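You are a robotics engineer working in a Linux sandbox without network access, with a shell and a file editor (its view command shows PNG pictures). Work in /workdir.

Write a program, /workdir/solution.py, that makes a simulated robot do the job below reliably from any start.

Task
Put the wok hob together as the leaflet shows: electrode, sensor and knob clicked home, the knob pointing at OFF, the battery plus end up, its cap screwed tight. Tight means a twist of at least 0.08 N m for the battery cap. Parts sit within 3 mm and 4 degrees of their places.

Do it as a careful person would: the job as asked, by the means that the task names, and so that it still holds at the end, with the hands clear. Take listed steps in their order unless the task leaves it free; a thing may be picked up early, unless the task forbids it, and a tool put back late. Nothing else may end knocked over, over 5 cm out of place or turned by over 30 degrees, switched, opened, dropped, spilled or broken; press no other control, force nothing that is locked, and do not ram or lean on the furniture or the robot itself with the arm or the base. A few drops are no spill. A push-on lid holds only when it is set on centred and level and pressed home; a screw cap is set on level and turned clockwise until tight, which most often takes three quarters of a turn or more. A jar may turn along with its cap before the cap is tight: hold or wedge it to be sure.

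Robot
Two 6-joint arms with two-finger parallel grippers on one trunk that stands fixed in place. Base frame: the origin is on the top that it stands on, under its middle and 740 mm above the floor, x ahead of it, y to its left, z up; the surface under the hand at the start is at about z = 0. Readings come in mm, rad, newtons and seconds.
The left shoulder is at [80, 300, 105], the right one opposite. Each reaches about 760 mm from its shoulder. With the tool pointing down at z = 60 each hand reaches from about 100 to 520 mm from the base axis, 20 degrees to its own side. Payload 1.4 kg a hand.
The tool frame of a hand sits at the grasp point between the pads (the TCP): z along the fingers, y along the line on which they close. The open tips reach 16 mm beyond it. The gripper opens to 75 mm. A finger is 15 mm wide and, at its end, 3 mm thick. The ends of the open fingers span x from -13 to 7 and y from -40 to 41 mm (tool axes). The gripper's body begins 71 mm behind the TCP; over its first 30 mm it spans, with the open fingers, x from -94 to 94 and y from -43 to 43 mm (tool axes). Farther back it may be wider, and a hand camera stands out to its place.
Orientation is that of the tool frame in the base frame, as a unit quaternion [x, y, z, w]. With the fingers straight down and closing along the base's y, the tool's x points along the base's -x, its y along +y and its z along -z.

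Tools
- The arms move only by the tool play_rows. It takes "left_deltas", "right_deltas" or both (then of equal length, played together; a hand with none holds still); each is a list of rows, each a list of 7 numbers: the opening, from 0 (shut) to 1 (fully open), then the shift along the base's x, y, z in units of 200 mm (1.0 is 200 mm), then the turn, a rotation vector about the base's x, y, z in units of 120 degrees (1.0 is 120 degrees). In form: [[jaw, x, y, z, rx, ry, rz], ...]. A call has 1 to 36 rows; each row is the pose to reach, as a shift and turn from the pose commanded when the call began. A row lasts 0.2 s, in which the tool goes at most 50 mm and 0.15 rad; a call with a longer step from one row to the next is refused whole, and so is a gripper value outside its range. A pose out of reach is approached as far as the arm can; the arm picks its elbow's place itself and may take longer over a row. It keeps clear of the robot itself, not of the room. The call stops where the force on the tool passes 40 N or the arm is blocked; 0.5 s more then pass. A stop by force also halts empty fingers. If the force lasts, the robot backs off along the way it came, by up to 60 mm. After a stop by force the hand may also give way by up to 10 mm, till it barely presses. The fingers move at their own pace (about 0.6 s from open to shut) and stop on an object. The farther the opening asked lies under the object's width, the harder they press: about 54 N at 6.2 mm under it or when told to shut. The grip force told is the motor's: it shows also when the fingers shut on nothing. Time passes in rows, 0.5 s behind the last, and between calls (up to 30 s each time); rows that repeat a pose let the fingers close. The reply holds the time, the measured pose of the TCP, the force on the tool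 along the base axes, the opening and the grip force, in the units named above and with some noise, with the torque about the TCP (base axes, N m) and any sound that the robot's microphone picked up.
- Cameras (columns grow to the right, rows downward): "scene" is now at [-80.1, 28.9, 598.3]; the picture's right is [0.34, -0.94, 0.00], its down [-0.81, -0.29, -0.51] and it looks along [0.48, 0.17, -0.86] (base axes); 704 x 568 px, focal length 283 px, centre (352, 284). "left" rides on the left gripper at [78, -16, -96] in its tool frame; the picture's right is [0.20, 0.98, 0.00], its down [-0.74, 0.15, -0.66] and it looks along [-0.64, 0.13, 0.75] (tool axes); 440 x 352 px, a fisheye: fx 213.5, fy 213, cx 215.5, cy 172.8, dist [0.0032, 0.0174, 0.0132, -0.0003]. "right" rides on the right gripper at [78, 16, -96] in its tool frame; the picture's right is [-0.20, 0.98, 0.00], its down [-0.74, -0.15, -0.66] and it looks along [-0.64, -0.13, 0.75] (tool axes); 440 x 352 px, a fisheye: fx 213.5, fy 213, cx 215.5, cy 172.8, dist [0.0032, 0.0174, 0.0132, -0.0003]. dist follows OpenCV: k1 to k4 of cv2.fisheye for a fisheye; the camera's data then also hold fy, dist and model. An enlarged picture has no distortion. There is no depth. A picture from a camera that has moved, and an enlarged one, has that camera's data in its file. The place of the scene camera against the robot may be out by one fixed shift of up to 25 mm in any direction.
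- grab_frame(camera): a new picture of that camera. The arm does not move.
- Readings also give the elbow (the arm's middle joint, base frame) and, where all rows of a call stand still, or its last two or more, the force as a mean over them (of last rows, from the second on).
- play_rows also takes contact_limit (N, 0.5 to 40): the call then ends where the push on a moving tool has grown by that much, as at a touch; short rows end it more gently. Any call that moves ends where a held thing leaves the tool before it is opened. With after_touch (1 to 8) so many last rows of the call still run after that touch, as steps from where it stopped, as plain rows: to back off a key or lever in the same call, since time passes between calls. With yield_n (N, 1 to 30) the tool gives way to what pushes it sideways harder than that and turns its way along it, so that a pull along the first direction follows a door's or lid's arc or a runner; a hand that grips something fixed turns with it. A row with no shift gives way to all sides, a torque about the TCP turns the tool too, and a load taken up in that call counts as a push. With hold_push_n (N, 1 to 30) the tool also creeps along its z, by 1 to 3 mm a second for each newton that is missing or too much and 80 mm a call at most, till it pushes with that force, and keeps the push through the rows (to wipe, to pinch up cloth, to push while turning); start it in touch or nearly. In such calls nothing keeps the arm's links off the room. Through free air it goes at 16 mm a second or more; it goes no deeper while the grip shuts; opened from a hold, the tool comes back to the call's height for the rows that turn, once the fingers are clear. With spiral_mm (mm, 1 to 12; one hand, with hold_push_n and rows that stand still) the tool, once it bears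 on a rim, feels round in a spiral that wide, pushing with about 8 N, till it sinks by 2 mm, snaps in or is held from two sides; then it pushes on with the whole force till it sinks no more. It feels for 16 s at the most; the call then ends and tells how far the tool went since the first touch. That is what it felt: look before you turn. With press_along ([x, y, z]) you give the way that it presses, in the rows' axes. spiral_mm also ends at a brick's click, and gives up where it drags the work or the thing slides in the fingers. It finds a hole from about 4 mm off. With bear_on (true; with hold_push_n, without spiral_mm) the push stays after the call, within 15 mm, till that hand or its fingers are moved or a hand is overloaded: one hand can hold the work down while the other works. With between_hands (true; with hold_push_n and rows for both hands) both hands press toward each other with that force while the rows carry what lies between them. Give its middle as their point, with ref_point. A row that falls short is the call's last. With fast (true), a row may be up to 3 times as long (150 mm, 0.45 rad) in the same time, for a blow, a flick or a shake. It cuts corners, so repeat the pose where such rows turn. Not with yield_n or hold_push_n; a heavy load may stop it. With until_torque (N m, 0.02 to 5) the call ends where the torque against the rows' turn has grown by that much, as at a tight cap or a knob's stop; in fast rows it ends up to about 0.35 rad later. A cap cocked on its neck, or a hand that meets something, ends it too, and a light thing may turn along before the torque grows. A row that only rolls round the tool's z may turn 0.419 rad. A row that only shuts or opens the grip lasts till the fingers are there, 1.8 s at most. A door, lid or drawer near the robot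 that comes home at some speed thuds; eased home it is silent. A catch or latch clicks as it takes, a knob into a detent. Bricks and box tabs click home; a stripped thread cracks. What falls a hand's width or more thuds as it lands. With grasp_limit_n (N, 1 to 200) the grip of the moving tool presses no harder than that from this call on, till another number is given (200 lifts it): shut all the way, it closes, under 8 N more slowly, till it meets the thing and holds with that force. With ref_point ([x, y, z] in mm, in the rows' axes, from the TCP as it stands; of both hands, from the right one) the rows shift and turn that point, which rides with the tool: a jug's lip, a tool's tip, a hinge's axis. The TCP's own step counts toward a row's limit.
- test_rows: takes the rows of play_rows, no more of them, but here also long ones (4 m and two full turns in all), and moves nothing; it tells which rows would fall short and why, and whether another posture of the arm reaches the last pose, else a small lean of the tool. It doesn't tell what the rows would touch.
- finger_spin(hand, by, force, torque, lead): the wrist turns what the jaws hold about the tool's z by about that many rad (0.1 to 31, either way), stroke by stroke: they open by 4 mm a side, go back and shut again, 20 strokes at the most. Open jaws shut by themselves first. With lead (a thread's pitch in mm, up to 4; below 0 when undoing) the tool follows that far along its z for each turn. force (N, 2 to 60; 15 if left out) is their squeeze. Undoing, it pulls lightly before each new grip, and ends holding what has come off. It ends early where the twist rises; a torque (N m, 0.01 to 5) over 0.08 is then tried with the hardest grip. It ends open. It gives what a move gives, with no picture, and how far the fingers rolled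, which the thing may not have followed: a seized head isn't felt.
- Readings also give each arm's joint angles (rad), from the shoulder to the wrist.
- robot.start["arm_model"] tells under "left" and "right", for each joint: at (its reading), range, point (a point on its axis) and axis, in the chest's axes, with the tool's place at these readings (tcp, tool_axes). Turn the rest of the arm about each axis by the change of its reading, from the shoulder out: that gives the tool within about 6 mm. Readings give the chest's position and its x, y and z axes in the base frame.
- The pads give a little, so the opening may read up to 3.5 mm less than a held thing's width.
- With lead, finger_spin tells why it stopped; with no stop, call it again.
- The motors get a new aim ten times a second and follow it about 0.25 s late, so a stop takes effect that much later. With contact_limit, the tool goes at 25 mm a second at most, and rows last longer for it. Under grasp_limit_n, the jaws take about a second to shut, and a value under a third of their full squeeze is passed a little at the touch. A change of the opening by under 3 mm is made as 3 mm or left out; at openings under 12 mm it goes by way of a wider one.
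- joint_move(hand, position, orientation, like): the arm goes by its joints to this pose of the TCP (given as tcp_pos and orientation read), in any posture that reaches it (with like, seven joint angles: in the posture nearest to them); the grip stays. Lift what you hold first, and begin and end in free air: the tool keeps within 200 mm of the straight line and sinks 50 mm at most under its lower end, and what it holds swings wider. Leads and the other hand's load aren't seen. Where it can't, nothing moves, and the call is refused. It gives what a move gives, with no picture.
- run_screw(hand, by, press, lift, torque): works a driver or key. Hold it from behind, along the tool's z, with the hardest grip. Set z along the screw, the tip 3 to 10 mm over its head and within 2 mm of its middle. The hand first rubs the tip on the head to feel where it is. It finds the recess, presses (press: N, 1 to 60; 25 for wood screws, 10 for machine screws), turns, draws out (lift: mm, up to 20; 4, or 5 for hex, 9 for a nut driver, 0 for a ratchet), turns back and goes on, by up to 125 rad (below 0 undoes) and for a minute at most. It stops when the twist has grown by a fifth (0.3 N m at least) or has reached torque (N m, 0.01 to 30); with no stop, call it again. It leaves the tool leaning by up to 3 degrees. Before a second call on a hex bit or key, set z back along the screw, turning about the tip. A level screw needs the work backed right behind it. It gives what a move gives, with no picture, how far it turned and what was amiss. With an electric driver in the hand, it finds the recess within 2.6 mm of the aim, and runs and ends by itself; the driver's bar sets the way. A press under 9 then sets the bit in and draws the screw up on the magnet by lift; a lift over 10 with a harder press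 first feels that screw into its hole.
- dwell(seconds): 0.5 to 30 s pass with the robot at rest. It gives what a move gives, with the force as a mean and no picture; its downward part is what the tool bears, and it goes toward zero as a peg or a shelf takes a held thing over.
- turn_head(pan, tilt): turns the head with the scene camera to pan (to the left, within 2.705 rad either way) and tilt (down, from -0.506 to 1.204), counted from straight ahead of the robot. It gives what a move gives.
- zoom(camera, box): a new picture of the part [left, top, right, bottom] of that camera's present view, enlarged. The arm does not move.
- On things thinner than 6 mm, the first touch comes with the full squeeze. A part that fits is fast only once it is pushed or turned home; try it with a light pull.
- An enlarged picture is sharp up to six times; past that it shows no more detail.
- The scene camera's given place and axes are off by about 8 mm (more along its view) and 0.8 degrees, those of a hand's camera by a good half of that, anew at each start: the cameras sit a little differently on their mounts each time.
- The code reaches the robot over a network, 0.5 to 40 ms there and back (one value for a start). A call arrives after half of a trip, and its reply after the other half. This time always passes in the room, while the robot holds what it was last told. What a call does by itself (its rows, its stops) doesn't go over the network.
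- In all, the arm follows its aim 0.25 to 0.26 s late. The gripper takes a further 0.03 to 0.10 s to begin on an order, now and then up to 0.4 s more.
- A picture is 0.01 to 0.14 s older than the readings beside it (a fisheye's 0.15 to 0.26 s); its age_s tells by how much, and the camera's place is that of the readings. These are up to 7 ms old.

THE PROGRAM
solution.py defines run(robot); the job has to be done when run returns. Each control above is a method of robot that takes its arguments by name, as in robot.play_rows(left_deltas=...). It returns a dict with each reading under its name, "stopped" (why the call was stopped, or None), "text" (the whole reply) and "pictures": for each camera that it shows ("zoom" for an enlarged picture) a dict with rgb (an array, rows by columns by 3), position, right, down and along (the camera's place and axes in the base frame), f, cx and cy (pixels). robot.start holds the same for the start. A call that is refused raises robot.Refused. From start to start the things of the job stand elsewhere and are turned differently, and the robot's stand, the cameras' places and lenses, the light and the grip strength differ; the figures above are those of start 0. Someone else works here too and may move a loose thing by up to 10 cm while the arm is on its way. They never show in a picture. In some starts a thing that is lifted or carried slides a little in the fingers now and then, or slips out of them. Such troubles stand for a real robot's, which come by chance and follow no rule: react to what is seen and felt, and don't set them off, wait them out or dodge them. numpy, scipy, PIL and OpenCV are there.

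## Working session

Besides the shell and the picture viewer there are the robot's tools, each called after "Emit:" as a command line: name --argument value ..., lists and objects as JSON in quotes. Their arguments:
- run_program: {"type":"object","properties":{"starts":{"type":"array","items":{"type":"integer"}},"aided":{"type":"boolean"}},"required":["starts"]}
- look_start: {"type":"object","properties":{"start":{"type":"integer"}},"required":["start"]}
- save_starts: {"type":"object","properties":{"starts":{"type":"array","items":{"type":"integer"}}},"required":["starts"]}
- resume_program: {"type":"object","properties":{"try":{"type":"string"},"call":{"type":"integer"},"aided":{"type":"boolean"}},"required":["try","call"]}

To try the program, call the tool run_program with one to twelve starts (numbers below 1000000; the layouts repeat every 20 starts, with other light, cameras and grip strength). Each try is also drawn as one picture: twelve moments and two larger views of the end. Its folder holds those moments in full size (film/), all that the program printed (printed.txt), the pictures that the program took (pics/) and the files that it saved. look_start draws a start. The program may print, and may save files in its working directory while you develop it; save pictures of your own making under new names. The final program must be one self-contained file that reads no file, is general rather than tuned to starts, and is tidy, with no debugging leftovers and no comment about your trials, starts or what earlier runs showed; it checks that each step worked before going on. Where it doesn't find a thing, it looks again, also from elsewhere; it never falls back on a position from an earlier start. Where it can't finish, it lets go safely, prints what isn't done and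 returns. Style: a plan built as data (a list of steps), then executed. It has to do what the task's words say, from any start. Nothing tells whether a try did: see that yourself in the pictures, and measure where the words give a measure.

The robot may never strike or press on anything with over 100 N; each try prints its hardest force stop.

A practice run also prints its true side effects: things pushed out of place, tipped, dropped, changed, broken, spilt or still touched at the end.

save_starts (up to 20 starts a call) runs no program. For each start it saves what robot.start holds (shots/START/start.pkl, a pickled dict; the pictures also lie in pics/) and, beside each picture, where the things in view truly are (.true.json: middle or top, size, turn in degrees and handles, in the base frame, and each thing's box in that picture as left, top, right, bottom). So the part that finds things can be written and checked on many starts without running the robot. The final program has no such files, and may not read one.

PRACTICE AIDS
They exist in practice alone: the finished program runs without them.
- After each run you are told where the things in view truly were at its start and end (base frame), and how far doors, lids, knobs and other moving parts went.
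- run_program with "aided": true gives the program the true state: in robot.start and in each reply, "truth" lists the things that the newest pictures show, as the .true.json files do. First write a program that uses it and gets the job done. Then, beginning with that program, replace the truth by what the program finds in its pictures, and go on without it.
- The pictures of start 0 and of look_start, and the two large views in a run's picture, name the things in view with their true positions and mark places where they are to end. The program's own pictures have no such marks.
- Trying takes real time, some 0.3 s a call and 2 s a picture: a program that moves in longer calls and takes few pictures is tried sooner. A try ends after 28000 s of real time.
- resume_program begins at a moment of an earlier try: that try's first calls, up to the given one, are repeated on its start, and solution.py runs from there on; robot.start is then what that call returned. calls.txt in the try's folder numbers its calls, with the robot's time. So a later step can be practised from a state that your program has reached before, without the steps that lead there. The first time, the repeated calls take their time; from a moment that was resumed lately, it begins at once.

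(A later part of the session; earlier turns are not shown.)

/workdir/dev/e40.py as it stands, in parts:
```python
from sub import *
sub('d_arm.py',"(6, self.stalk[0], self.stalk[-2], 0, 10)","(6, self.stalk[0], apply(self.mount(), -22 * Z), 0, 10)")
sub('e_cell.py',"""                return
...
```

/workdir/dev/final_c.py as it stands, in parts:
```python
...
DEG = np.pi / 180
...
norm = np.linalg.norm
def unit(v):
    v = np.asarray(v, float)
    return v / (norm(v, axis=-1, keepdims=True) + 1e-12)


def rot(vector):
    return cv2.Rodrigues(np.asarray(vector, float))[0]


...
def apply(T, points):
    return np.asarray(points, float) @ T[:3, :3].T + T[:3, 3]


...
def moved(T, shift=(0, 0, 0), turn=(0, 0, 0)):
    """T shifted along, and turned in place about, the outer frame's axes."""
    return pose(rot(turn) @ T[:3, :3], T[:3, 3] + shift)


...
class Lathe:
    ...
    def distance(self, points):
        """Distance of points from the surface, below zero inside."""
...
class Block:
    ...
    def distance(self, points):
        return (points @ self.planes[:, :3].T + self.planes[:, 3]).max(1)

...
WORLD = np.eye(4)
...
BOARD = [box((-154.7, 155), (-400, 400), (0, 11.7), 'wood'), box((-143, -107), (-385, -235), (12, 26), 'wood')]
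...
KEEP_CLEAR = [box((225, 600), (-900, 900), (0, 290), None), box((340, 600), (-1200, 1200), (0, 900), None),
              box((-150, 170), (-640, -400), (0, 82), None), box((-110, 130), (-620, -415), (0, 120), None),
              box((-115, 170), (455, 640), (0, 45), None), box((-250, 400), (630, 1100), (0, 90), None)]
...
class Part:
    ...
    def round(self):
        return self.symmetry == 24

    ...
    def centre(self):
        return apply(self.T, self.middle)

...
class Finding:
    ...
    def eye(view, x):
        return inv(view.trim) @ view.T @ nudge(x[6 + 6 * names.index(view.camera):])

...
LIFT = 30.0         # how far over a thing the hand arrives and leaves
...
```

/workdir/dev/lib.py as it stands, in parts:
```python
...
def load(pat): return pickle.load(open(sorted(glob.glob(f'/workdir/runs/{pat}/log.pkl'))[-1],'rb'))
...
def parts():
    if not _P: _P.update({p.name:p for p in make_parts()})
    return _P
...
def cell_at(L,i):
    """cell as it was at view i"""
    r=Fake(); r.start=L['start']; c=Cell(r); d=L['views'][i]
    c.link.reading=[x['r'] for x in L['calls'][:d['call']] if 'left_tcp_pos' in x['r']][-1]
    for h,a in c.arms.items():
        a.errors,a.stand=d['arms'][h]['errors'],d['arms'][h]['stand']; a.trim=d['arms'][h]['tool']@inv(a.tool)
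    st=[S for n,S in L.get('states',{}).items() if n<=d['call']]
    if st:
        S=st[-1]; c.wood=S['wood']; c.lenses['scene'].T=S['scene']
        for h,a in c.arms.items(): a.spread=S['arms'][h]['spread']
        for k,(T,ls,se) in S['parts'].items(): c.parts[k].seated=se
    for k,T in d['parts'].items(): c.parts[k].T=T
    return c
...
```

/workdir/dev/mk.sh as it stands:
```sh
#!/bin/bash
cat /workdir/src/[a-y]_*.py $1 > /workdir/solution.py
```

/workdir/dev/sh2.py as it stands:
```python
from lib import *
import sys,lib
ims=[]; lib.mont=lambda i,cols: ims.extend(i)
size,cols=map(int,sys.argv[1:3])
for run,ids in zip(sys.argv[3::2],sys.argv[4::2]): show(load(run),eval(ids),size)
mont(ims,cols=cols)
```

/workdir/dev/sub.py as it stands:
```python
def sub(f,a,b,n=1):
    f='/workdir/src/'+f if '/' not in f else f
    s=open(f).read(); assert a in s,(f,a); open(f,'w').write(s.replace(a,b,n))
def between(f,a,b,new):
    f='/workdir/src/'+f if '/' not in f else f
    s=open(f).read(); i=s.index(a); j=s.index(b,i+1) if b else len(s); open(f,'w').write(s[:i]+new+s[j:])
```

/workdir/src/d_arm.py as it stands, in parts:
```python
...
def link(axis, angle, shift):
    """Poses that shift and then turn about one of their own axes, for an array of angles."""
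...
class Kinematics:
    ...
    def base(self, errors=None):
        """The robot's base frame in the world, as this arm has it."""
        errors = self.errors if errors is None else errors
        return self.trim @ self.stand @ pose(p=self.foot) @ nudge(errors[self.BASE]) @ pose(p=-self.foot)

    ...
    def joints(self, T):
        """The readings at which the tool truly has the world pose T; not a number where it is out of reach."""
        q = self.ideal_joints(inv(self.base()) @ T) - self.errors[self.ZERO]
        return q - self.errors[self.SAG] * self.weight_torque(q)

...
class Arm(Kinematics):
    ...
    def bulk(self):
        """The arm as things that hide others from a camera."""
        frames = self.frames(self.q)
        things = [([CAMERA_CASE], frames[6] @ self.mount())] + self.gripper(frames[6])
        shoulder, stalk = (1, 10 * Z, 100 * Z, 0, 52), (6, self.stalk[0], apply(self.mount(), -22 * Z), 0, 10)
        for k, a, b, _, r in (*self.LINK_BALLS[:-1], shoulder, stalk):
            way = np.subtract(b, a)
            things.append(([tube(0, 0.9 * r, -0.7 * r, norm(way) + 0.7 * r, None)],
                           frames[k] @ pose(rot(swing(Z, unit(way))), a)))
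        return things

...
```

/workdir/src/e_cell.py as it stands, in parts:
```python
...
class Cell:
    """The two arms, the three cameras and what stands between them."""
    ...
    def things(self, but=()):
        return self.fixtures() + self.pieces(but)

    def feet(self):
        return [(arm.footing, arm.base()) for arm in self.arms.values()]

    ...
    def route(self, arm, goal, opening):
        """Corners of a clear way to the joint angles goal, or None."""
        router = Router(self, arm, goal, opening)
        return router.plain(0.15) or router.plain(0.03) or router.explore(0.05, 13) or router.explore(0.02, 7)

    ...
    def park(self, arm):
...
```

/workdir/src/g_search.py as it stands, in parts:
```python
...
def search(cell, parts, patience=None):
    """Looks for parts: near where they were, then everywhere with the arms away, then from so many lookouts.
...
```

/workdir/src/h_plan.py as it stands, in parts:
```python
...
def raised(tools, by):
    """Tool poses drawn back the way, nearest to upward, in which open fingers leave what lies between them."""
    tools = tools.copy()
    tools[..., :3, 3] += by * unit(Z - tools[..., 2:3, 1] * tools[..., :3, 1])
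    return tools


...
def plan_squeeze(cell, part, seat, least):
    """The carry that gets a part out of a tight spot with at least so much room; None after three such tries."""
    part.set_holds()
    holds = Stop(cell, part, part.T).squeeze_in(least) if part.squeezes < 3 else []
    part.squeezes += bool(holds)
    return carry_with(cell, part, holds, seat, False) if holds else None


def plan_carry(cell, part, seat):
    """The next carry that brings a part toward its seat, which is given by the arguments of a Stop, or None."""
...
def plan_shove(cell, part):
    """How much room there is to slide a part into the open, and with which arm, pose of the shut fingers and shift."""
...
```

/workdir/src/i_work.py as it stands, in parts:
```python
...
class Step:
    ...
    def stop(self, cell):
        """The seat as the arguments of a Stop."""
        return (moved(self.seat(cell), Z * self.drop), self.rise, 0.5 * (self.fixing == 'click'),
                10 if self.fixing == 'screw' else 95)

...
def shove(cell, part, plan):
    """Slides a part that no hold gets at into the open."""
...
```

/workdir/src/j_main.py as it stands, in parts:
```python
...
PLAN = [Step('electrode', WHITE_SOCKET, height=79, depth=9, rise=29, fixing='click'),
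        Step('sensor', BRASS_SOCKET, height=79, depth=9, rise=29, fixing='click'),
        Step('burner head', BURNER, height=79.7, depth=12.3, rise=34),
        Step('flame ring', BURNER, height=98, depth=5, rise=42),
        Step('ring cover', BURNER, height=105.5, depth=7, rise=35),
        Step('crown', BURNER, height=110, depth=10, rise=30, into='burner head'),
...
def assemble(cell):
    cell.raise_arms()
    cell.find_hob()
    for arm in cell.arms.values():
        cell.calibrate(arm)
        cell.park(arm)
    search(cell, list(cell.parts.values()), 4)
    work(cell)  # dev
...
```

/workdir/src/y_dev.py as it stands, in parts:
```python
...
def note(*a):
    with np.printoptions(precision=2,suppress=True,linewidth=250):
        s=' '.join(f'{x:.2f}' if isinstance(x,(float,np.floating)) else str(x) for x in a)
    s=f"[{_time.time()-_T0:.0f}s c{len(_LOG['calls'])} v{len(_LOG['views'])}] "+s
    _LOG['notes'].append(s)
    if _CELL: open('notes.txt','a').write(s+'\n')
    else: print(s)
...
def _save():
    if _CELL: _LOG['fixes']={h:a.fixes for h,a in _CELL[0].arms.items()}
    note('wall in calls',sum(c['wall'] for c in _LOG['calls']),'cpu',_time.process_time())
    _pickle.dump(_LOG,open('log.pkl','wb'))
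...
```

View /workdir/pics/m.png

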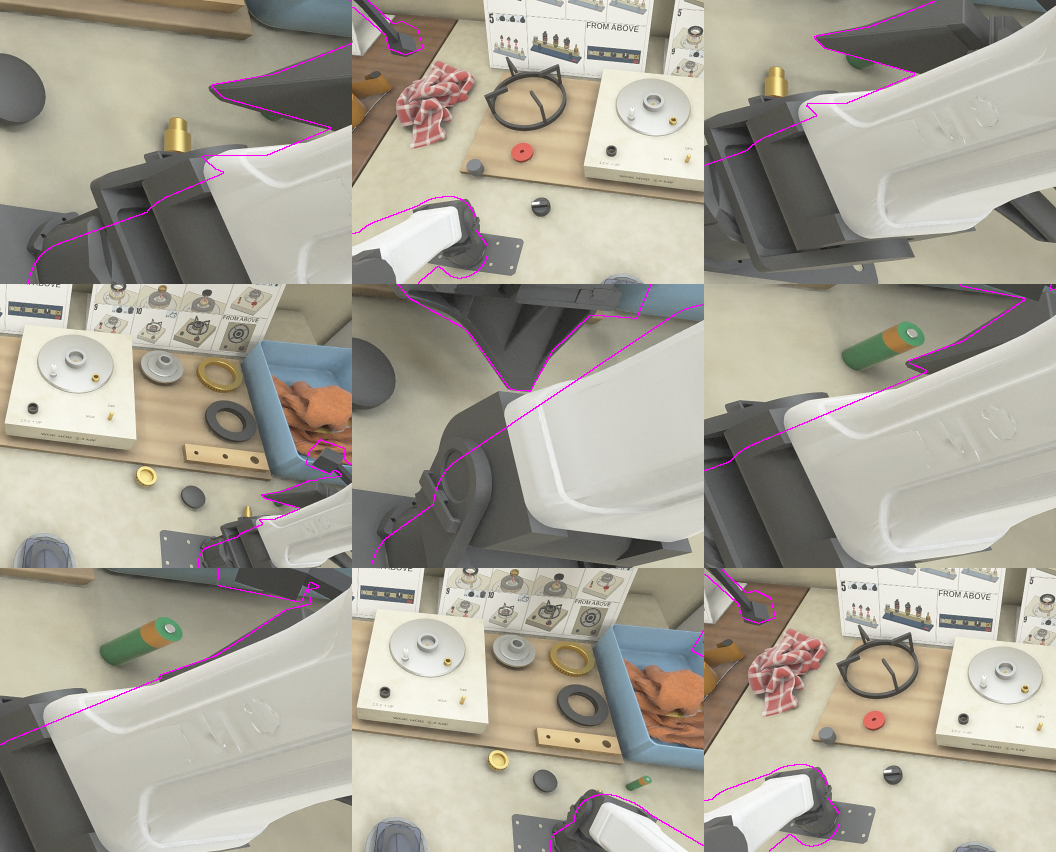

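```bash
cd /workdir/dev; python - <<'E'
from sub import *
sub('d_arm.py','(1, 10 * Z, 100 * Z, 0, 52)','(1, 0 * Z, 80 * Z, 0, 60)')
E
grep -l "fails" *.py; cat > mc.py <<'E'
from lib import *
import sys,lib
out=[]; lib.note=lambda *a: out.append(a)
seed=int(sys.argv[1]); rng=np.random.default_rng(seed); t0=time.time(); bad=[]
runs=[f.split('/')[3] for f in sorted(glob.glob('/workdir/runs/04[23]_*/log.pkl'))][seed%2::2]
for run in runs:
    L=load(run); states=sorted(L['states'])
    for st in PLAN:
        n=[n for n in states if all(L['states'][n]['parts'][s.part][2] for s in PLAN[:PLAN.index(st)])][0]
        i=[k for k,v in enumerate(L['views']) if v['call']>n][0]
        c=cell_at(L,i); p=c.parts[st.part]
        if p.T is None: continue
        c.link.reading=[x['r'] for x in L['calls'][:states[0]] if 'left_tcp_pos' in x['r']][-1]
        for a in c.arms.values(): a.trim=np.eye(4)
        T0=p.T; z0=apply(T0,p.hull)[:,2].min()
        for k in range(200):
            s=rot(Z*rng.uniform(0,6.283))@X*rng.uniform(40,100); T=moved(T0,s); pts=apply(T,np.vstack([p.hull,p.points]))
            on=distance([(BOARD[:1],WORLD)],np.array([[*apply(T,p.middle)[:2],5.]]),5)[0]<-3
            if distance(c.things([p])+c.feet()+[(KEEP_CLEAR,WORLD)],pts+3*Z,5).min()>1.5 and on==(z0>6): break
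        else: continue
        p.T=T; txt=f'{run} {st.part} {p.centre.round()} feet {min(round(norm((apply(a.base(),a.foot)-p.centre)[:2])) for a in c.arms.values())}'
        for k in range(5):
            p.squeezes=0
            if plan_carry(c,p,st.stop(c)): txt+=f' OK{"sq"*p.squeezes}'; break
            room,pl=plan_shove(c,p)
            if room<SNUG and plan_squeeze(c,p,st.stop(c),CRAMPED): txt+=f' CRAMPED {max(o[-1] for o in out[-6:] if o[0]=="squeeze"):.2f}'; break
            if pl is None: txt+=' NONE'; break
            arm,tool,shift=pl; txt+=f' shove{shift.round()} {room:.2f} route {c.route(arm,arm.joints(raised(tool,LIFT)),75) is not None}'
            p.T=moved(p.T,shift*0.9)
        else: txt+=' LOOP'
        if not txt.endswith(('OK','OKsq')) or 'False' in txt: bad.append((run,i,st.part,T)); pickle.dump(bad,open(f'bad{seed}.pkl','wb'))
        print(txt,flush=True)
print(time.time()-t0)
E
export OMP_NUM_THREADS=1 OPENBLAS_NUM_THREADS=1; (timeout 560 python mc.py 0 > mc0.txt 2>&1 &) ; timeout 560 python mc.py 1 > mc1.txt 2>&1; sleep 5; wc -l mc0.txt mc1.txt; cat mc0.txt mc1.txt | grep -vE 'feet [0-9]+ OK(sq)?$'; cat mc0.txt mc1.txt | grep -c 'OKsq'
```

```text
f4.py
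f7.py
f9.py
  121 mc0.txt
  120 mc1.txt
  241 total
042_start150 sensor [-254. -317.    6.] feet 63 shove[14. 53.  0.] 0.00 route True OKsq
042_start150 crown cover [-252. -407.    8.] feet 98 shove[  6. -24.   0.] -0.12 route True shove[ -0. -55.   0.] 0.21 route True OK
042_start152 knob [-189.  123.   21.] feet 129 shove[-14.  53.   0.] 0.41 route True OK
043_start166 sensor [-169. -424.    6.] feet 145 shove[-14. -53.   0.] -0.17 route True OKsq
338.8666751384735
042_start153 knob [-234.  193.   13.] feet 68 shove[ 14. -53.   0.] -0.04 route True shove[ 14. -53.   0.] 0.02 route True OK
042_start155 sensor [-255. -333.    6.] feet 88 shove[ 14. -53.   0.] -0.10 route True OK
043_start161 battery [-252. -416.   25.] feet 56 shove[  6. -24.   0.] -0.11 route True shove[ 13. -22.   0.] -0.27 route True OKsq
043_start167 electrode [-241. -300.    6.] feet 65 shove[ 0. 55.  0.] 0.25 route True OKsq
043_start167 crown cover [-239. -330.    8.] feet 61 shove[ 14. -53.   0.] 0.06 route True OKsq
501.1432468891144
14
```

```bash
cd /workdir/dev; cat > rs3.py <<'E'
def run(robot):
    global PLAN, ways_out, work
    cell=Cell(robot); real_work, real_ways = work, ways_out
    work=lambda c: None
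    try:
        assemble(cell)
        feet=[apply(a.base(),a.foot) for a in cell.arms.values()]
        def off(p): return min(((f-p.centre)*[1,1,0] for f in feet),key=norm)
        chosen=sorted((p for p in cell.parts.values() if p.T is not None and p.reach<30 and apply(p.T,p.hull)[:,2].min()<4),key=lambda p:norm(off(p)))[:3]
        def inward(cell,part,foot):
            things=cell.things([part])+cell.feet()
            s=[rot(Z*a*DEG)@unit(off(part))*l for l in (85,70,55,40,25) for a in (0,-25,25,-50,50)]
            s=[v for v in s if distance(things,apply(part.T,part.hull)+3*Z+np.linspace(0,v,8)[1:,None],3).min()>1]
            return sorted(s,key=lambda v:norm(off(part)-v))
        for p in chosen:
            ways_out=inward
            try:
                room,plan=plan_shove(cell,p); note('TEST',p.name,p.centre,norm(off(p)),room,plan and plan[2])
                if room>SNUG: shove(cell,p,plan); search(cell,[p],3); note('TEST now',p.T is not None and (p.centre,norm(off(p))))
            except Trouble as t: note('TEST trouble',t)
        ways_out=real_ways
        PLAN=[s for s in PLAN if cell.parts[s.part] in chosen or s.part in ('burner head','crown')[:max([0]+[{'crown':1,'crown cover':2}.get(p.name,0) for p in chosen])]]
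        real_work(cell)
    finally: _save()
    for arm in cell.arms.values():
        with suppress(Trouble): cell.park(arm)
    print([(s.part,cell.parts[s.part].seated) for s in PLAN])
E
./mk.sh rs3.py
```

```text
(no output)
```

Emit:
run_program --starts '[150,152,153,155,161,167]' --aided true

```text
start 150: the program ran to its end; ended at 618 s after 650 calls; force stops 1, the hardest at 47 N; side effects: none; picture: runs/048_start150/film.png
truly, at the start (base frame, mm): burner head middle [464.0, -175.0, 32.0], turned -90.0 degrees; flame ring middle [464.0, -308.0, 19.0], turned -90.0 degrees; ring cover middle [321.0, -286.0, 19.0], turned -6.0 degrees; inner flame crown middle [204.0, -127.0, 12.0], turned -180.0 degrees; inner flame cover middle [167.0, -335.0, 8.0], turned -3.0 degrees; wok stand middle [420.0, 285.0, 49.0], turned -90.0 degrees; knob collar middle [280.0, 316.0, 17.0], turned -17.0 degrees; hob battery middle [247.0, -335.0, 37.0], turned -90.0 degrees; spark electrode middle [278.0, -159.0, 18.0], turned -116.0 degrees; flame sensor middle [183.0, -234.0, 7.0], turned -166.0 degrees; hob knob middle [204.0, 187.0, 20.0], turned -88.0 degrees; battery cap middle [252.0, 458.0, 13.0], turned -50.0 degrees; orange t-shirt middle [368.0, -478.0, 36.0], its own corners (two of the hem, then the upper outer ends) [[372.0, -557.0, 5.0], [364.0, -485.0, 5.0], [466.0, -429.0, 5.0], [291.0, -533.0, 5.0]], the middle of its top edge [391.0, -394.0, 9.0], 21% lying open; washing basket middle [377.0, -481.0, 40.0], turned 0.0 degrees; gas rail leaflet middle [641.0, 265.0, 133.0], turned -90.0 degrees; wok hob case middle [372.0, 30.0, 53.0], turned -90.0 degrees
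truly, at the end (base frame, mm): burner head middle [407.0, 30.0, 100.0], turned -59.0 degrees; flame ring middle [464.0, -308.0, 19.0], turned -90.0 degrees; ring cover middle [321.0, -286.0, 19.0], turned -6.0 degrees; inner flame crown middle [408.0, 29.0, 121.0], turned -146.0 degrees; inner flame cover middle [407.0, 29.0, 133.0], turned 69.0 degrees; wok stand middle [420.0, 285.0, 49.0], turned -90.0 degrees; knob collar middle [280.0, 316.0, 17.0], turned -17.0 degrees; hob battery middle [247.0, -335.0, 37.0], turned -81.0 degrees; spark electrode middle [278.0, -159.0, 18.0], turned -116.0 degrees; flame sensor middle [361.0, -14.0, 98.0], turned 113.0 degrees; hob knob middle [272.0, -45.0, 95.0], turned -90.0 degrees; battery cap middle [252.0, 458.0, 13.0], turned -50.0 degrees; orange t-shirt middle [368.0, -478.0, 36.0], its own corners (two of the hem, then the upper outer ends) [[372.0, -557.0, 5.0], [364.0, -485.0, 5.0], [466.0, -429.0, 5.0], [291.0, -533.0, 5.0]], the middle of its top edge [391.0, -394.0, 9.0], 21% lying open; washing basket middle [377.0, -481.0, 40.0], turned 0.0 degrees; checked tea towel middle [405.0, 570.0, 21.0], its own corners [[261.0, 570.0, 1.0], [417.0, 506.0, 1.0], [503.0, 634.0, 1.0], [368.0, 613.0, 4.0]], 22% lying open; gas rail leaflet middle [641.0, 265.0, 133.0], turned -90.0 degrees
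[('sensor', True), ('burner head', True), ('crown', True), ('crown cover', True), ('knob', True)]

start 152: the program ran to its end; ended at 409 s after 395 calls; force stops 0; side effects: none; picture: runs/048_start152/film.png
truly, at the start (base frame, mm): burner head middle [464.0, 25.0, 32.0], turned -90.0 degrees; flame ring middle [464.0, -108.0, 19.0], turned -90.0 degrees; ring cover middle [336.0, -108.0, 19.0], turned -90.0 degrees; inner flame crown middle [348.0, 1.0, 23.0], turned -94.0 degrees; inner flame cover middle [227.0, 58.0, 20.0], turned 147.0 degrees; wok stand middle [420.0, 485.0, 49.0], turned -90.0 degrees; knob collar middle [382.0, 622.0, 17.0], turned -16.0 degrees; hob battery middle [176.0, -138.0, 25.0], turned -159.0 degrees; spark electrode middle [155.0, -41.0, 6.0], turned -159.0 degrees; flame sensor middle [158.0, -87.0, 7.0], turned 58.0 degrees; hob knob middle [206.0, 446.0, 21.0], turned -94.0 degrees; battery cap middle [172.0, 597.0, 13.0], turned -35.0 degrees; orange t-shirt middle [368.0, -278.0, 36.0], its own corners (two of the hem, then the upper outer ends) [[372.0, -357.0, 5.0], [364.0, -285.0, 5.0], [466.0, -229.0, 5.0], [291.0, -333.0, 5.0]], the middle of its top edge [391.0, -194.0, 9.0], 21% lying open; wok hob case middle [372.0, 230.0, 53.0], turned -90.0 degrees; washing basket middle [377.0, -281.0, 40.0], turned 0.0 degrees; wok hob work board middle [372.0, 230.0, 13.0], turned -90.0 degrees
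truly, at the end (base frame, mm): burner head middle [464.0, 25.0, 32.0], turned -90.0 degrees; flame ring middle [464.0, -108.0, 19.0], turned -90.0 degrees; ring cover middle [336.0, -108.0, 19.0], turned -90.0 degrees; inner flame crown middle [348.0, 1.0, 23.0], turned -94.0 degrees; inner flame cover middle [227.0, 58.0, 20.0], turned 147.0 degrees; wok stand middle [420.0, 485.0, 49.0], turned -90.0 degrees; knob collar middle [382.0, 622.0, 17.0], turned -16.0 degrees; hob battery middle [272.0, 305.0, 67.0], turned -23.0 degrees; spark electrode middle [157.0, -39.0, 6.0], turned 16.0 degrees; flame sensor middle [361.0, 186.0, 98.0], turned -156.0 degrees; hob knob middle [272.0, 155.0, 95.0], turned -91.0 degrees; battery cap middle [172.0, 597.0, 13.0], turned -35.0 degrees; orange t-shirt middle [368.0, -278.0, 36.0], its own corners (two of the hem, then the upper outer ends) [[372.0, -357.0, 5.0], [364.0, -285.0, 5.0], [466.0, -229.0, 5.0], [291.0, -333.0, 5.0]], the middle of its top edge [391.0, -194.0, 9.0], 21% lying open; washing basket middle [377.0, -281.0, 40.0], turned 0.0 degrees; wok hob case middle [372.0, 230.0, 53.0], turned -90.0 degrees; wok hob work board middle [372.0, 230.0, 13.0], turned -90.0 degrees
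truly, parts that move: light switch rocker turns from -7 (shut) to 7 (open) degrees: 7 at the start, 7 to 7 on the way, 7 at the end
[('sensor', True), ('battery', True), ('knob', True)]

start 153: the program ran to its end; ended at 551 s after 487 calls; force stops 0; side effects: none; picture: runs/048_start153/film.png
truly, at the start (base frame, mm): burner head middle [464.0, -75.0, 32.0], turned -90.0 degrees; flame ring middle [464.0, -208.0, 19.0], turned -90.0 degrees; ring cover middle [336.0, -208.0, 19.0], turned -90.0 degrees; inner flame crown middle [369.0, -40.0, 23.0], turned 75.0 degrees; inner flame cover middle [257.0, -67.0, 20.0], turned -162.0 degrees; wok stand middle [408.0, 401.0, 49.0], turned -179.0 degrees; knob collar middle [262.0, 390.0, 17.0], turned -90.0 degrees; hob battery middle [188.0, -274.0, 25.0], turned 158.0 degrees; spark electrode middle [206.0, -130.0, 6.0], turned -24.0 degrees; flame sensor middle [182.0, -191.0, 7.0], turned -61.0 degrees; hob knob middle [186.0, 274.0, 13.0], turned 53.0 degrees; battery cap middle [197.0, 440.0, 13.0], turned -167.0 degrees; orange t-shirt middle [368.0, -378.0, 36.0], its own corners (two of the hem, then the upper outer ends) [[372.0, -457.0, 5.0], [364.0, -385.0, 5.0], [466.0, -329.0, 5.0], [291.0, -433.0, 5.0]], the middle of its top edge [391.0, -294.0, 9.0], 21% lying open; washing basket middle [377.0, -381.0, 40.0], turned 0.0 degrees; wok hob case middle [372.0, 130.0, 53.0], turned -90.0 degrees; wok hob work board middle [372.0, 130.0, 13.0], turned -90.0 degrees
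truly, at the end (base frame, mm): burner head middle [464.0, -75.0, 32.0], turned -90.0 degrees; flame ring middle [464.0, -208.0, 19.0], turned -90.0 degrees; ring cover middle [336.0, -208.0, 19.0], turned -90.0 degrees; inner flame crown middle [369.0, -40.0, 23.0], turned 75.0 degrees; inner flame cover middle [257.0, -67.0, 20.0], turned -162.0 degrees; wok stand middle [408.0, 401.0, 49.0], turned -179.0 degrees; knob collar middle [262.0, 390.0, 17.0], turned -90.0 degrees; hob battery middle [271.0, 204.0, 67.0], turned -103.0 degrees; spark electrode middle [206.0, -130.0, 6.0], turned -24.0 degrees; flame sensor middle [361.0, 86.0, 98.0], turned -150.0 degrees; hob knob middle [272.0, 55.0, 95.0], turned -90.0 degrees; battery cap middle [197.0, 440.0, 13.0], turned -167.0 degrees; orange t-shirt middle [368.0, -378.0, 36.0], its own corners (two of the hem, then the upper outer ends) [[372.0, -457.0, 5.0], [364.0, -385.0, 5.0], [466.0, -329.0, 5.0], [291.0, -433.0, 5.0]], the middle of its top edge [391.0, -294.0, 9.0], 21% lying open; washing basket middle [377.0, -381.0, 40.0], turned 0.0 degrees; gas rail leaflet middle [641.0, 365.0, 133.0], turned -90.0 degrees; wok hob case middle [372.0, 130.0, 53.0], turned -90.0 degrees
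[('sensor', True), ('battery', True), ('knob', True)]

start 155: the program ran to its end; ended at 662 s after 602 calls; force stops 0; side effects: none; picture: runs/048_start155/film.png
truly, at the start (base frame, mm): burner head middle [464.0, -225.0, 32.0], turned -90.0 degrees; flame ring middle [464.0, -358.0, 19.0], turned -90.0 degrees; ring cover middle [336.0, -358.0, 19.0], turned -90.0 degrees; inner flame crown middle [187.0, -177.0, 11.0], turned 70.0 degrees; inner flame cover middle [161.0, -264.0, 8.0], turned -31.0 degrees; wok stand middle [433.0, 282.0, 49.0], turned -94.0 degrees; knob collar middle [280.0, 255.0, 17.0], turned 120.0 degrees; spark electrode middle [278.0, -269.0, 18.0], turned -178.0 degrees; flame sensor middle [201.0, -331.0, 7.0], turned 62.0 degrees; hob knob middle [163.0, 184.0, 13.0], turned 14.0 degrees; battery cap middle [224.0, 340.0, 25.0], turned -103.0 degrees; wok hob leaflet middle [641.0, -255.0, 133.0], turned -90.0 degrees; checked tea towel middle [405.0, 520.0, 21.0], its own corners [[261.0, 520.0, 1.0], [417.0, 456.0, 1.0], [503.0, 584.0, 1.0], [368.0, 563.0, 4.0]], 22% lying open; orange t-shirt middle [368.0, -528.0, 36.0], its own corners (two of the hem, then the upper outer ends) [[372.0, -607.0, 5.0], [364.0, -535.0, 5.0], [466.0, -479.0, 5.0], [291.0, -583.0, 5.0]], the middle of its top edge [391.0, -444.0, 9.0], 21% lying open; gas rail leaflet middle [641.0, 215.0, 133.0], turned -90.0 degrees; washing basket middle [377.0, -531.0, 40.0], turned 0.0 degrees
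truly, at the end (base frame, mm): burner head middle [407.0, -20.0, 100.0], turned -70.0 degrees; flame ring middle [464.0, -358.0, 19.0], turned -90.0 degrees; ring cover middle [336.0, -358.0, 19.0], turned -90.0 degrees; inner flame crown middle [407.0, -20.0, 121.0], turned 80.0 degrees; inner flame cover middle [406.0, -20.0, 133.0], turned -88.0 degrees; wok stand middle [433.0, 282.0, 49.0], turned -94.0 degrees; knob collar middle [280.0, 255.0, 17.0], turned 120.0 degrees; hob battery middle [174.0, -424.0, 25.0], turned -30.0 degrees; spark electrode middle [275.0, -267.0, 18.0], turned 154.0 degrees; flame sensor middle [360.0, -64.0, 98.0], turned -100.0 degrees; hob knob middle [272.0, -95.0, 95.0], turned -90.0 degrees; battery cap middle [224.0, 340.0, 25.0], turned -103.0 degrees; orange t-shirt middle [368.0, -528.0, 36.0], its own corners (two of the hem, then the upper outer ends) [[372.0, -607.0, 5.0], [364.0, -535.0, 5.0], [466.0, -479.0, 5.0], [291.0, -583.0, 5.0]], the middle of its top edge [391.0, -444.0, 9.0], 21% lying open; checked tea towel middle [405.0, 520.0, 21.0], its own corners [[261.0, 520.0, 1.0], [417.0, 456.0, 1.0], [503.0, 584.0, 1.0], [368.0, 563.0, 4.0]], 22% lying open; washing basket middle [377.0, -531.0, 40.0], turned 0.0 degrees
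knob: the knob is not where it was
[('sensor', True), ('burner head', True), ('crown', True), ('crown cover', True), ('knob', True)]

start 161: the program ran to its end; ended at 844 s after 679 calls; force stops 0; side effects: none; picture: runs/048_start161/film.png
truly, at the start (base frame, mm): burner head middle [464.0, -75.0, 32.0], turned -90.0 degrees; flame ring middle [464.0, -208.0, 19.0], turned -90.0 degrees; ring cover middle [336.0, -208.0, 19.0], turned -90.0 degrees; inner flame crown middle [340.0, -117.0, 23.0], turned 85.0 degrees; inner flame cover middle [189.0, -202.0, 8.0], turned -135.0 degrees; wok stand middle [420.0, 385.0, 49.0], turned -90.0 degrees; knob collar middle [263.0, 412.0, 17.0], turned 40.0 degrees; hob battery middle [163.0, -264.0, 25.0], turned 12.0 degrees; spark electrode middle [158.0, -74.0, 6.0], turned 154.0 degrees; flame sensor middle [172.0, -147.0, 7.0], turned 170.0 degrees; hob knob middle [185.0, 272.0, 13.0], turned 61.0 degrees; battery cap middle [251.0, 501.0, 25.0], turned 83.0 degrees; orange t-shirt middle [368.0, -378.0, 36.0], its own corners (two of the hem, then the upper outer ends) [[372.0, -457.0, 5.0], [364.0, -385.0, 5.0], [466.0, -329.0, 5.0], [291.0, -433.0, 5.0]], the middle of its top edge [391.0, -294.0, 9.0], 21% lying open; washing basket middle [377.0, -381.0, 40.0], turned 0.0 degrees; wok hob case middle [372.0, 130.0, 53.0], turned -90.0 degrees; wok hob work board middle [372.0, 130.0, 13.0], turned -90.0 degrees
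truly, at the end (base frame, mm): burner head middle [407.0, 130.0, 100.0], turned -77.0 degrees; flame ring middle [464.0, -208.0, 19.0], turned -90.0 degrees; ring cover middle [336.0, -208.0, 19.0], turned -90.0 degrees; inner flame crown middle [407.0, 130.0, 121.0], turned 117.0 degrees; inner flame cover middle [408.0, 131.0, 133.0], turned -85.0 degrees; wok stand middle [420.0, 385.0, 49.0], turned -90.0 degrees; knob collar middle [263.0, 412.0, 17.0], turned 40.0 degrees; hob battery middle [149.0, -315.0, 25.0], turned 5.0 degrees; spark electrode middle [158.0, -74.0, 6.0], turned 154.0 degrees; flame sensor middle [172.0, -147.0, 7.0], turned 170.0 degrees; hob knob middle [135.0, 284.0, 13.0], turned 70.0 degrees; battery cap middle [251.0, 501.0, 25.0], turned 83.0 degrees; orange t-shirt middle [368.0, -378.0, 36.0], its own corners (two of the hem, then the upper outer ends) [[372.0, -457.0, 5.0], [364.0, -385.0, 5.0], [466.0, -329.0, 5.0], [291.0, -433.0, 5.0]], the middle of its top edge [391.0, -294.0, 9.0], 21% lying open; washing basket middle [377.0, -381.0, 40.0], turned 0.0 degrees; gas rail leaflet middle [641.0, 365.0, 133.0], turned -90.0 degrees; wok hob case middle [372.0, 130.0, 53.0], turned -90.0 degrees
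truly, parts that move: light switch rocker turns from -7 (shut) to 7 (open) degrees: 7 at the start, 7 to 7 on the way, 7 at the end
battery: the right arm was halted: out of reach, approached as far as the arm can: row 24 (row 24: the arm would meet the robot's body; short by 6.0 mm and 0.035 rad)
battery: the battery is not to be found
battery: the battery is not to be found
[('burner head', True), ('crown', True), ('crown cover', True), ('battery', False), ('knob', False)]

start 167: the program ran to its end; ended at 925 s after 738 calls; force stops 1, the hardest at 47 N; side effects: none; picture: runs/048_start167/film.png
truly, at the start (base frame, mm): burner head middle [464.0, -175.0, 32.0], turned -90.0 degrees; flame ring middle [464.0, -308.0, 19.0], turned -90.0 degrees; ring cover middle [336.0, -308.0, 19.0], turned -90.0 degrees; inner flame crown middle [374.0, -181.0, 23.0], turned -157.0 degrees; inner flame cover middle [184.0, -324.0, 8.0], turned -162.0 degrees; wok stand middle [420.0, 285.0, 49.0], turned -90.0 degrees; knob collar middle [275.0, 296.0, 17.0], turned 156.0 degrees; hob battery middle [247.0, -335.0, 37.0], turned -90.0 degrees; spark electrode middle [192.0, -204.0, 6.0], turned -171.0 degrees; flame sensor middle [247.0, -280.0, 36.0], turned -90.0 degrees; hob knob middle [156.0, 208.0, 13.0], turned -19.0 degrees; battery cap middle [232.0, 372.0, 25.0], turned -169.0 degrees; orange t-shirt middle [368.0, -478.0, 36.0], its own corners (two of the hem, then the upper outer ends) [[372.0, -557.0, 5.0], [364.0, -485.0, 5.0], [466.0, -429.0, 5.0], [291.0, -533.0, 5.0]], the middle of its top edge [391.0, -394.0, 9.0], 21% lying open; washing basket middle [377.0, -481.0, 40.0], turned 0.0 degrees; gas rail leaflet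 middle [641.0, 265.0, 133.0], turned -90.0 degrees; wok hob leaflet middle [646.0, -214.0, 133.0], turned -89.0 degrees
truly, at the end (base frame, mm): burner head middle [407.0, 30.0, 100.0], turned -66.0 degrees; flame ring middle [464.0, -308.0, 19.0], turned -90.0 degrees; ring cover middle [336.0, -308.0, 19.0], turned -90.0 degrees; inner flame crown middle [407.0, 30.0, 121.0], turned 141.0 degrees; inner flame cover middle [407.0, 30.0, 133.0], turned 99.0 degrees; wok stand middle [420.0, 285.0, 49.0], turned -90.0 degrees; knob collar middle [275.0, 296.0, 17.0], turned 156.0 degrees; hob battery middle [247.0, -338.0, 38.0], turned -83.0 degrees; spark electrode middle [361.0, 74.0, 97.0], turned 78.0 degrees; flame sensor middle [247.0, -280.0, 36.0], turned -90.0 degrees; hob knob middle [272.0, -45.0, 95.0], turned -90.0 degrees; battery cap middle [232.0, 372.0, 25.0], turned -169.0 degrees; orange t-shirt middle [368.0, -478.0, 36.0], its own corners (two of the hem, then the upper outer ends) [[372.0, -557.0, 5.0], [364.0, -485.0, 5.0], [466.0, -429.0, 5.0], [291.0, -533.0, 5.0]], the middle of its top edge [391.0, -394.0, 9.0], 21% lying open; washing basket middle [377.0, -481.0, 40.0], turned 0.0 degrees; gas rail leaflet middle [641.0, 265.0, 133.0], turned -90.0 degrees; checked tea towel middle [405.0, 570.0, 21.0], its own corners [[261.0, 570.0, 1.0], [417.0, 506.0, 1.0], [503.0, 634.0, 1.0], [368.0, 613.0, 4.0]], 22% lying open
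crown: the right arm was halted: stopped in row 7 (right hand): the held thing left the tool; the commanded pose is now the measured one
knob: the left arm was halted: stopped in row 3 (left hand): the arm was blocked (arm near the robot's body); the commanded pose is now the measured one
knob: the left arm was halted: out of reach, approached as far as the arm can: row 3 (row 3: the arm would meet the robot's body; short by 6.0 mm and 0.14 rad)
knob: the left arm was halted: out of reach, approached as far as the arm can: row 3 (row 3: the arm would meet the robot's body; short by 6.0 mm and 0.122 rad)
knob: the right arm was halted: out of reach, approached as far as the arm can: row 1 (row 1: the arm would meet the robot's body; short by 8.0 mm and 0.0 rad)
knob: the left arm was halted: out of reach, approached as far as the arm can: row 1 (row 1: the arm would meet the robot's body; short by 7.0 mm and 0.0 rad)
[('electrode', True), ('burner head', True), ('crown', True), ('crown cover', True), ('knob', True)]
```

```bash
cd /workdir; cp dev/final_c.py solution.py; for f in runs/048_*/notes.txt; do echo "== $f"; grep -E 'TEST|TROUBLE|PUT|GONE|SHOVE|LOOKOUT|> play' $f | sed -E 's/^\[[0-9]+s (c[0-9]+) (v[0-9]+)\] /\2 /; s/\(array\(.*//' | awk '/SHOVE/{if($NF>-0.13)print; next}{print}' | cut -c1-130; done
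```

```text
== runs/048_start150/notes.txt
v46 LOOKOUT left [-234.84  365.83   14.  ] True
v48 LOOKOUT right [-237.11 -367.29   14.  ] True
v52 SHOVE crown cover right [-38.38  11.26   0.  ] 0.32
v52 TEST crown cover [-205.09 -364.42    8.06] 115.34 0.32 [-38.38  11.26   0.  ]
v54    > play_rows stopped in row 3 (right hand): the force on the tool passed its limit at 47 N (the readings are from after the 
v73 LOOKOUT right [-237.11 -367.29   14.  ] True
v77 TEST now 
v77 SHOVE sensor left [-61.84 -32.8    0.  ] 0.87
v77 SHOVE sensor right [-61.84 -32.8    0.  ] 0.43
v77 TEST sensor [-188.75 -264.58    6.5 ] 143.77 0.87 [-61.84 -32.8    0.  ]
v98 TEST now 
v98 SHOVE knob left [-3.06 84.94  0.  ] 0.96
v98 SHOVE knob right [-3.06 84.94  0.  ] 0.56
v98 TEST knob [-167.94  157.16   20.59] 184.81 0.96 [-3.06 84.94  0.  ]
v120 TEST now 
v133 PUT sensor [151.76 -76.98  90.05   0.  ] 
v157 PUT sensor [0.31 1.29 0.12 0.  ] 
v163    > play_rows None ['heard: snap']
v166 PUT sensor [0.2  0.38 0.49 0.  ] 
v183 PUT burner head [0.49 0.06 0.21 0.  ] 
v208 PUT crown [0.34 0.12 0.05 0.  ] 
v222 PUT crown cover [ 328.04 -124.32    0.36    0.  ] 
v245 PUT crown cover [ 0.81 -0.01  0.03  0.  ] 
v259    > play_rows None ['heard: snap']
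v262 PUT knob [ 0.32  1.12  0.42 -0.17] 
== runs/048_start152/notes.txt
v48 SHOVE battery left [-42.33 -73.71   0.  ] 0.80
v48 SHOVE battery right [-42.33 -73.71   0.  ] 0.40
v48 TEST battery [-195.99 -368.49   25.23] 193.36 0.80 [-42.33 -73.71   0.  ]
v69 TEST now 
v69 SHOVE knob left [  2.59 -24.87   0.  ] 0.99
v69 TEST knob [-165.57  215.76   20.94] 202.82 0.99 [  2.59 -24.87   0.  ]
v90 TEST now 
v90 SHOVE sensor left [-28.51 -80.08   0.  ] 0.85
v90 SHOVE sensor right [-28.51 -80.08   0.  ] 0.95
v90 TEST sensor [-214.22 -316.86    6.5 ] 232.79 0.95 [-28.51 -80.08   0.  ]
v111 TEST now 
v124 PUT sensor [145.26 -78.36  90.03   0.  ] 
v139    > play_rows None ['heard: snap']
v142 PUT sensor [0.05 0.11 0.14 0.  ] 
v158 PUT battery [1.03 0.84 0.83 0.  ] 
v174    > play_rows None ['heard: snap']
v177 PUT knob [ 0.18  0.57  0.56 -0.24] 
== runs/048_start153/notes.txt
v46 SHOVE battery left [-39.19  -8.02   0.  ] 0.06
v46 TEST battery [-183.99 -404.63   25.23] 112.88 0.06 [-39.19  -8.02   0.  ]
v48    > play_rows None ["left hand out of reach, approached as far as the arm can: row 4 (row 4: the arm would meet the robot's b
v52 TEST now 
v52 SHOVE knob left [-38.92   9.25   0.  ] 0.00
v52 TEST knob [-185.97  144.03   13.48] 113.91 0.00 [-38.92   9.25   0.  ]
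v59 TEST now 
v59 SHOVE sensor left [-49.19 -49.8    0.  ] 0.91
v59 SHOVE sensor right [-49.19 -49.8    0.  ] 0.85
v59 TEST sensor [-190.3  -321.71    6.5 ] 148.38 0.91 [-49.19 -49.8    0.  ]
v65 TEST now 
v78 PUT sensor [286.96 -90.88  90.14   0.  ] 
v97    > play_rows None ['heard: snap']
v100 PUT sensor [0.02 0.02 0.1  0.  ] 
v122 PUT battery [ 0.44 -0.31  1.42  0.  ] 
v126 SHOVE knob left [ 12.5  -21.65   0.  ] -0.05
v150 PUT knob [ 76.86  -9.68   0.67 118.59] 
v172    > play_rows None ['heard: snap']
v175 PUT knob [ 0.95  1.93  0.35 -0.06] 
== runs/048_start155/notes.txt
v46 SHOVE crown cover left [-50.04 -48.95   0.  ] 0.37
v46 SHOVE crown cover right [-50.04 -48.95   0.  ] 0.71
v46 TEST crown cover [-211.07 -244.3     8.01] 126.62 0.71 [-50.04 -48.95   0.  ]
v67 LOOKOUT right [-252.62 -318.42   14.  ] True
v71 TEST now 
v71 SHOVE sensor right [-43.98  72.74   0.  ] 0.47
v71 TEST sensor [-171.3  -311.05    6.49] 161.14 0.47 [-43.98  72.74   0.  ]
v77 TEST now 
v77 SHOVE knob left [-28.09  80.22   0.  ] 0.83
v77 SHOVE knob right [-28.09  80.22   0.  ] 0.89
v77 TEST knob [-209.08  204.12   13.5 ] 165.87 0.89 [-28.09  80.22   0.  ]
v83 TEST now 
v98 PUT sensor [157.54 -78.43  89.95   0.  ] 
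v115    > play_rows None ['heard: snap']
v118 PUT sensor [ 0.32 -0.01  0.02  0.  ] 
v131 PUT burner head [0.4  0.02 0.17 0.  ] 
v153 PUT crown [0.68 0.04 0.05 0.  ] 
v157 SHOVE crown cover right [ 14.24 -53.13   0.  ] 0.23
v181 LOOKOUT right [-255.35 -336.75   14.  ] True
v195 PUT crown cover [ 200.6  -112.06    0.2     0.  ] 
v217 PUT crown cover [0.55 0.05 0.05 0.  ] 
v223 TROUBLE the knob is not where it was
v246    > play_rows None ['heard: snap']
v249 PUT knob [ 0.1   0.23  0.16 -0.1 ] 
== runs/048_start161/notes.txt
v46 SHOVE battery left [-51.85 -18.35   0.  ] -0.00
v46 TEST battery [-209.05 -394.73   25.25] 103.69 -0.00 [-51.85 -18.35   0.  ]
v48    > play_rows None ["left hand out of reach, approached as far as the arm can: row 1 (row 1: the arm would meet the robot's b
v52 TEST now 
v52 SHOVE knob left [-53.43  13.03   0.  ] -0.02
v52 TEST knob [-187.1   142.03   13.53] 121.40 -0.02 [-53.43  13.03   0.  ]
v59 TEST now 
v59 SHOVE crown cover left [-38.51 -75.78   0.  ] 0.84
v59 SHOVE crown cover right [-38.51 -75.78   0.  ] 0.82
v59 TEST crown cover [-183.07 -332.45    8.02] 157.14 0.84 [-38.51 -75.78   0.  ]
v65 TEST now 
v82 PUT burner head [0.39 0.09 0.15 0.  ] 
v99 PUT crown [0.31 0.18 0.05 0.  ] 
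v115 PUT crown cover [137.57 -52.9    0.06   0.  ] 
v134 PUT crown cover [0.9  0.3  0.06 0.  ] 
v138 SHOVE battery right [ 14.24 -53.13   0.  ] -0.12
v138    > play_rows None ["right hand out of reach, approached as far as the arm can: row 24 (row 24: the arm would meet the robot
v138 TROUBLE the right arm was halted: out of reach, approached as far as the arm can: row 24 (row 24: the arm would meet the robo
v184 LOOKOUT left [-233.85  266.61   14.  ] True
v186 LOOKOUT right [-259.08 -377.6    14.  ] True
v190 LOOKOUT left [-247.57  123.93   14.  ] True
v194 LOOKOUT left [-277.26  362.6    14.  ] True
v198 LOOKOUT left [ 77.04 310.27  14.  ] True
v202 LOOKOUT left [-74.75 255.03  14.  ] True
v206 LOOKOUT right [-212.5  -169.71   14.  ] True
v210 LOOKOUT right [  13.19 -218.19   14.  ] True
v214 LOOKOUT left [-55.77 397.47  14.  ] True
v218 LOOKOUT left [-234.09  -52.43   14.  ] True
v222 LOOKOUT right [-103.12 -215.55   14.  ] True
v228 LOOKOUT right [ 118.75 -210.81   14.  ] True
v232 LOOKOUT right [ -89.29 -386.51   14.  ] True
v236 LOOKOUT left [ 97.12 414.    14.  ] True
v240 LOOKOUT left [ 72.92 184.41  14.  ] True
v244 LOOKOUT right [  82.95 -365.16   14.  ] True
v248 LOOKOUT right [-282.95 -275.48   14.  ] True
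v252 LOOKOUT left [-145.    214.76   14.  ] True
v256 LOOKOUT left [-225.      7.35   14.  ] True
v260 LOOKOUT left [-250.    431.03   14.  ] True
v264 LOOKOUT right [ -12.5  -144.41   14.  ] True
v268 LOOKOUT left [-112.5   336.18   14.  ] True
v272 TROUBLE the battery is not to be found
v294 LOOKOUT left [-233.85  266.61   14.  ] True
v296 LOOKOUT right [-259.08 -377.6    14.  ] True
v300 LOOKOUT left [-247.57  123.93   14.  ] True
v304 LOOKOUT left [-277.26  362.6    14.  ] True
v308 LOOKOUT left [ 77.04 310.27  14.  ] True
v312 LOOKOUT left [-74.75 255.03  14.  ] True
v316 LOOKOUT right [-212.5  -169.71   14.  ] True
v320 LOOKOUT right [  13.19 -218.19   14.  ] True
v324 LOOKOUT left [-55.77 397.47  14.  ] True
v328 LOOKOUT left [-234.09  -52.43   14.  ] True
v332 LOOKOUT right [-103.12 -215.55   14.  ] True
v338 LOOKOUT right [ 118.75 -210.81   14.  ] True
v342 LOOKOUT right [ -89.29 -386.51   14.  ] True
v346 LOOKOUT left [ 97.12 414.    14.  ] True
v350 LOOKOUT left [ 72.92 184.41  14.  ] True
v354 LOOKOUT right [  82.95 -365.16   14.  ] True
v358 LOOKOUT right [-282.95 -275.48   14.  ] True
v362 LOOKOUT left [-145.    214.76   14.  ] True
v366 LOOKOUT left [-225.      7.35   14.  ] True
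v370 LOOKOUT left [-250.    431.03   14.  ] True
v374 LOOKOUT right [ -12.5  -144.41   14.  ] True
v378 LOOKOUT left [-112.5   336.18   14.  ] True
v382 TROUBLE the battery is not to be found
== runs/048_start167/notes.txt
v46 LOOKOUT left [-229.17  368.22   14.  ] True
v49 LOOKOUT right [-227.31 -356.65   14.  ] True
v52 SHOVE crown cover right [-39.35  -7.2    0.  ] -0.02
v52 TEST crown cover [-188.13 -355.58    8.14] 115.60 -0.02 [-39.35  -7.2    0.  ]
v54    > play_rows stopped in row 4 (right hand): the force on the tool passed its limit at 47 N (the readings are from after the 
v73 LOOKOUT right [-229.5  -357.61   14.  ] True
v76 TEST now 
v76 SHOVE knob left [-26.04  80.91   0.  ] 0.00
v76 SHOVE knob right [-26.04  80.91   0.  ] -0.09
v76 TEST knob [-216.07  178.05   13.47] 127.67 0.00 [-26.04  80.91   0.  ]
v97 TEST now 
v97 SHOVE electrode left [-67.37 -51.83   0.  ] 0.85
v97 SHOVE electrode right [-67.37 -51.83   0.  ] 0.51
v97 TEST electrode [-180.14 -234.18    6.2 ] 151.20 0.85 [-67.37 -51.83   0.  ]
v118 TEST now 
v131    > play_rows None ['heard: snap']
v134 PUT electrode [0.25 0.01 1.22 0.  ] 
v147 PUT burner head [ 0.52 -0.04  0.23  0.  ] 
v155    > play_rows stopped in row 7 (right hand): the held thing left the tool; the commanded pose is now the measured one ['stop
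v158 PUT crown False 
v158 TROUBLE the right arm was halted: stopped in row 7 (right hand): the held thing left the tool; the commanded pose is now the 
v186 PUT crown [0.8  0.8  0.19 0.  ] 
v202 PUT crown cover [ 220.8  -112.81    0.03    0.  ] 
v224 PUT crown cover [0.96 0.43 0.15 0.  ] 
v255    > play_rows stopped in row 3 (left hand): the arm was blocked (arm near the robot's body); the commanded pose is now the m
v255 TROUBLE the left arm was halted: stopped in row 3 (left hand): the arm was blocked (arm near the robot's body); the commanded
v259    > play_rows None ["left hand out of reach, approached as far as the arm can: row 3 (row 3: the arm would meet the robot's 
v259 TROUBLE the left arm was halted: out of reach, approached as far as the arm can: row 3 (row 3: the arm would meet the robot's
v263    > play_rows None ["left hand out of reach, approached as far as the arm can: row 3 (row 3: the arm would meet the robot's 
v263 TROUBLE the left arm was halted: out of reach, approached as far as the arm can: row 3 (row 3: the arm would meet the robot's
v278    > play_rows None ["right hand out of reach, approached as far as the arm can: row 1 (row 1: the arm would meet the robot's
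v278 TROUBLE the right arm was halted: out of reach, approached as far as the arm can: row 1 (row 1: the arm would meet the robot'
v282 SHOVE knob left [-38.89 -38.89   0.  ] 0.06
v293    > play_rows None ["left hand out of reach, approached as far as the arm can: row 1 (row 1: the arm would meet the robot's 
v295 PUT knob [291.23 -81.28   0.25  66.26] 
v295 TROUBLE the left arm was halted: out of reach, approached as far as the arm can: row 1 (row 1: the arm would meet the robot's
v312    > play_rows None ['heard: snap']
v315 PUT knob [ 0.09  0.45  0.39 -0.32] 
```

```bash
cd /workdir/dev; grep -E ' v5[2-4]\]' ../runs/048_start150/notes.txt | grep -v SHOVE | cut -c1-330;  grep -E ' v54\]' ../runs/048_start167/notes.txt | cut -c1-200; grep -E 'found battery' ../runs/048_start161/notes.txt; python sh2.py 300 4 048_start161 '186,187,188,189,141,142,143,144' 048_start150 '52,53' 048_start167 '52,53'
```

```text
[100s c75 v52] found crown cover 0 1.05 [-205.09 -364.42    8.06] 0.10 true (array([-205., -365.,    8.]), -3.0, 0, [0.0, 16.0])
[113s c75 v52] TEST crown cover [-205.09 -364.42    8.06] 115.34 0.32 [-38.38  11.26   0.  ]
[123s c78 v54] measure crown cover [52, 53] 0.85 [70. 27.] [79. 27.] x [-0.08 -0.8  -0.05] [-0.23  0.79  0.  ] cam [-3.41  2.11 -1.33]
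[123s c78 v54] measure crown cover [52, 53] 0.35 [31. 18.] [98. 33.] x [-0.39  0.03  0.61] [ 1.33  1.39 -0.01] cam [-2.06  1.7  -0.02]
[125s c79 v54]    > play_rows stopped in row 3 (right hand): the force on the tool passed its limit at 47 N (the readings are from after the stop); the commanded pose is now the measured one ['stopped in row 3 (right hand): the force on the tool passed its limit at 47 N (the readings are from after the stop); the commanded pose 
[135s c78 v54] measure crown cover [52, 53] 0.86 [75. 31.] [84. 31.] x [-0.03  0.87 -0.04] [-0.12  0.74 -0.  ] cam [-3.94  3.46 -2.13]
[135s c78 v54] measure crown cover [52, 53] 0.73 [75. 31.] [100.   38.2] x [-0.03  0.07  0.06] [0.01 0.02 0.  ] cam [-3.93  3.53 -2.14]
[138s c79 v54]    > play_rows stopped in row 4 (right hand): the force on the tool passed its limit at 47 N (the readings are from after the stop); the commanded pose is now the measured one ['stopped
[83s c66 v46] found battery 0 0.99 [-209.05 -394.73   25.25] 1.06 true (array([-209., -394.,   25.]), 12.0, 0, [0.0, 51.0])
[88s c66 v46] found battery cap 0 1.01 [-121.17  370.76   24.65] 0.45 true (array([-121.,  371.,   25.]), 83.0, 0, [12.0, 37.0])
[121s c90 v52] found battery 0 0.91 [-250.96 -401.12   25.24] 0.95 true (array([-251., -400.,   25.]), -1.0, 0, [0.0, 51.0])
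[561s c377 v160] found battery 0 0.92 [-250.88 -401.14   25.24] 1.11 true (array([-251., -400.,   25.]), -1.0, 0, [0.0, 51.0])
```

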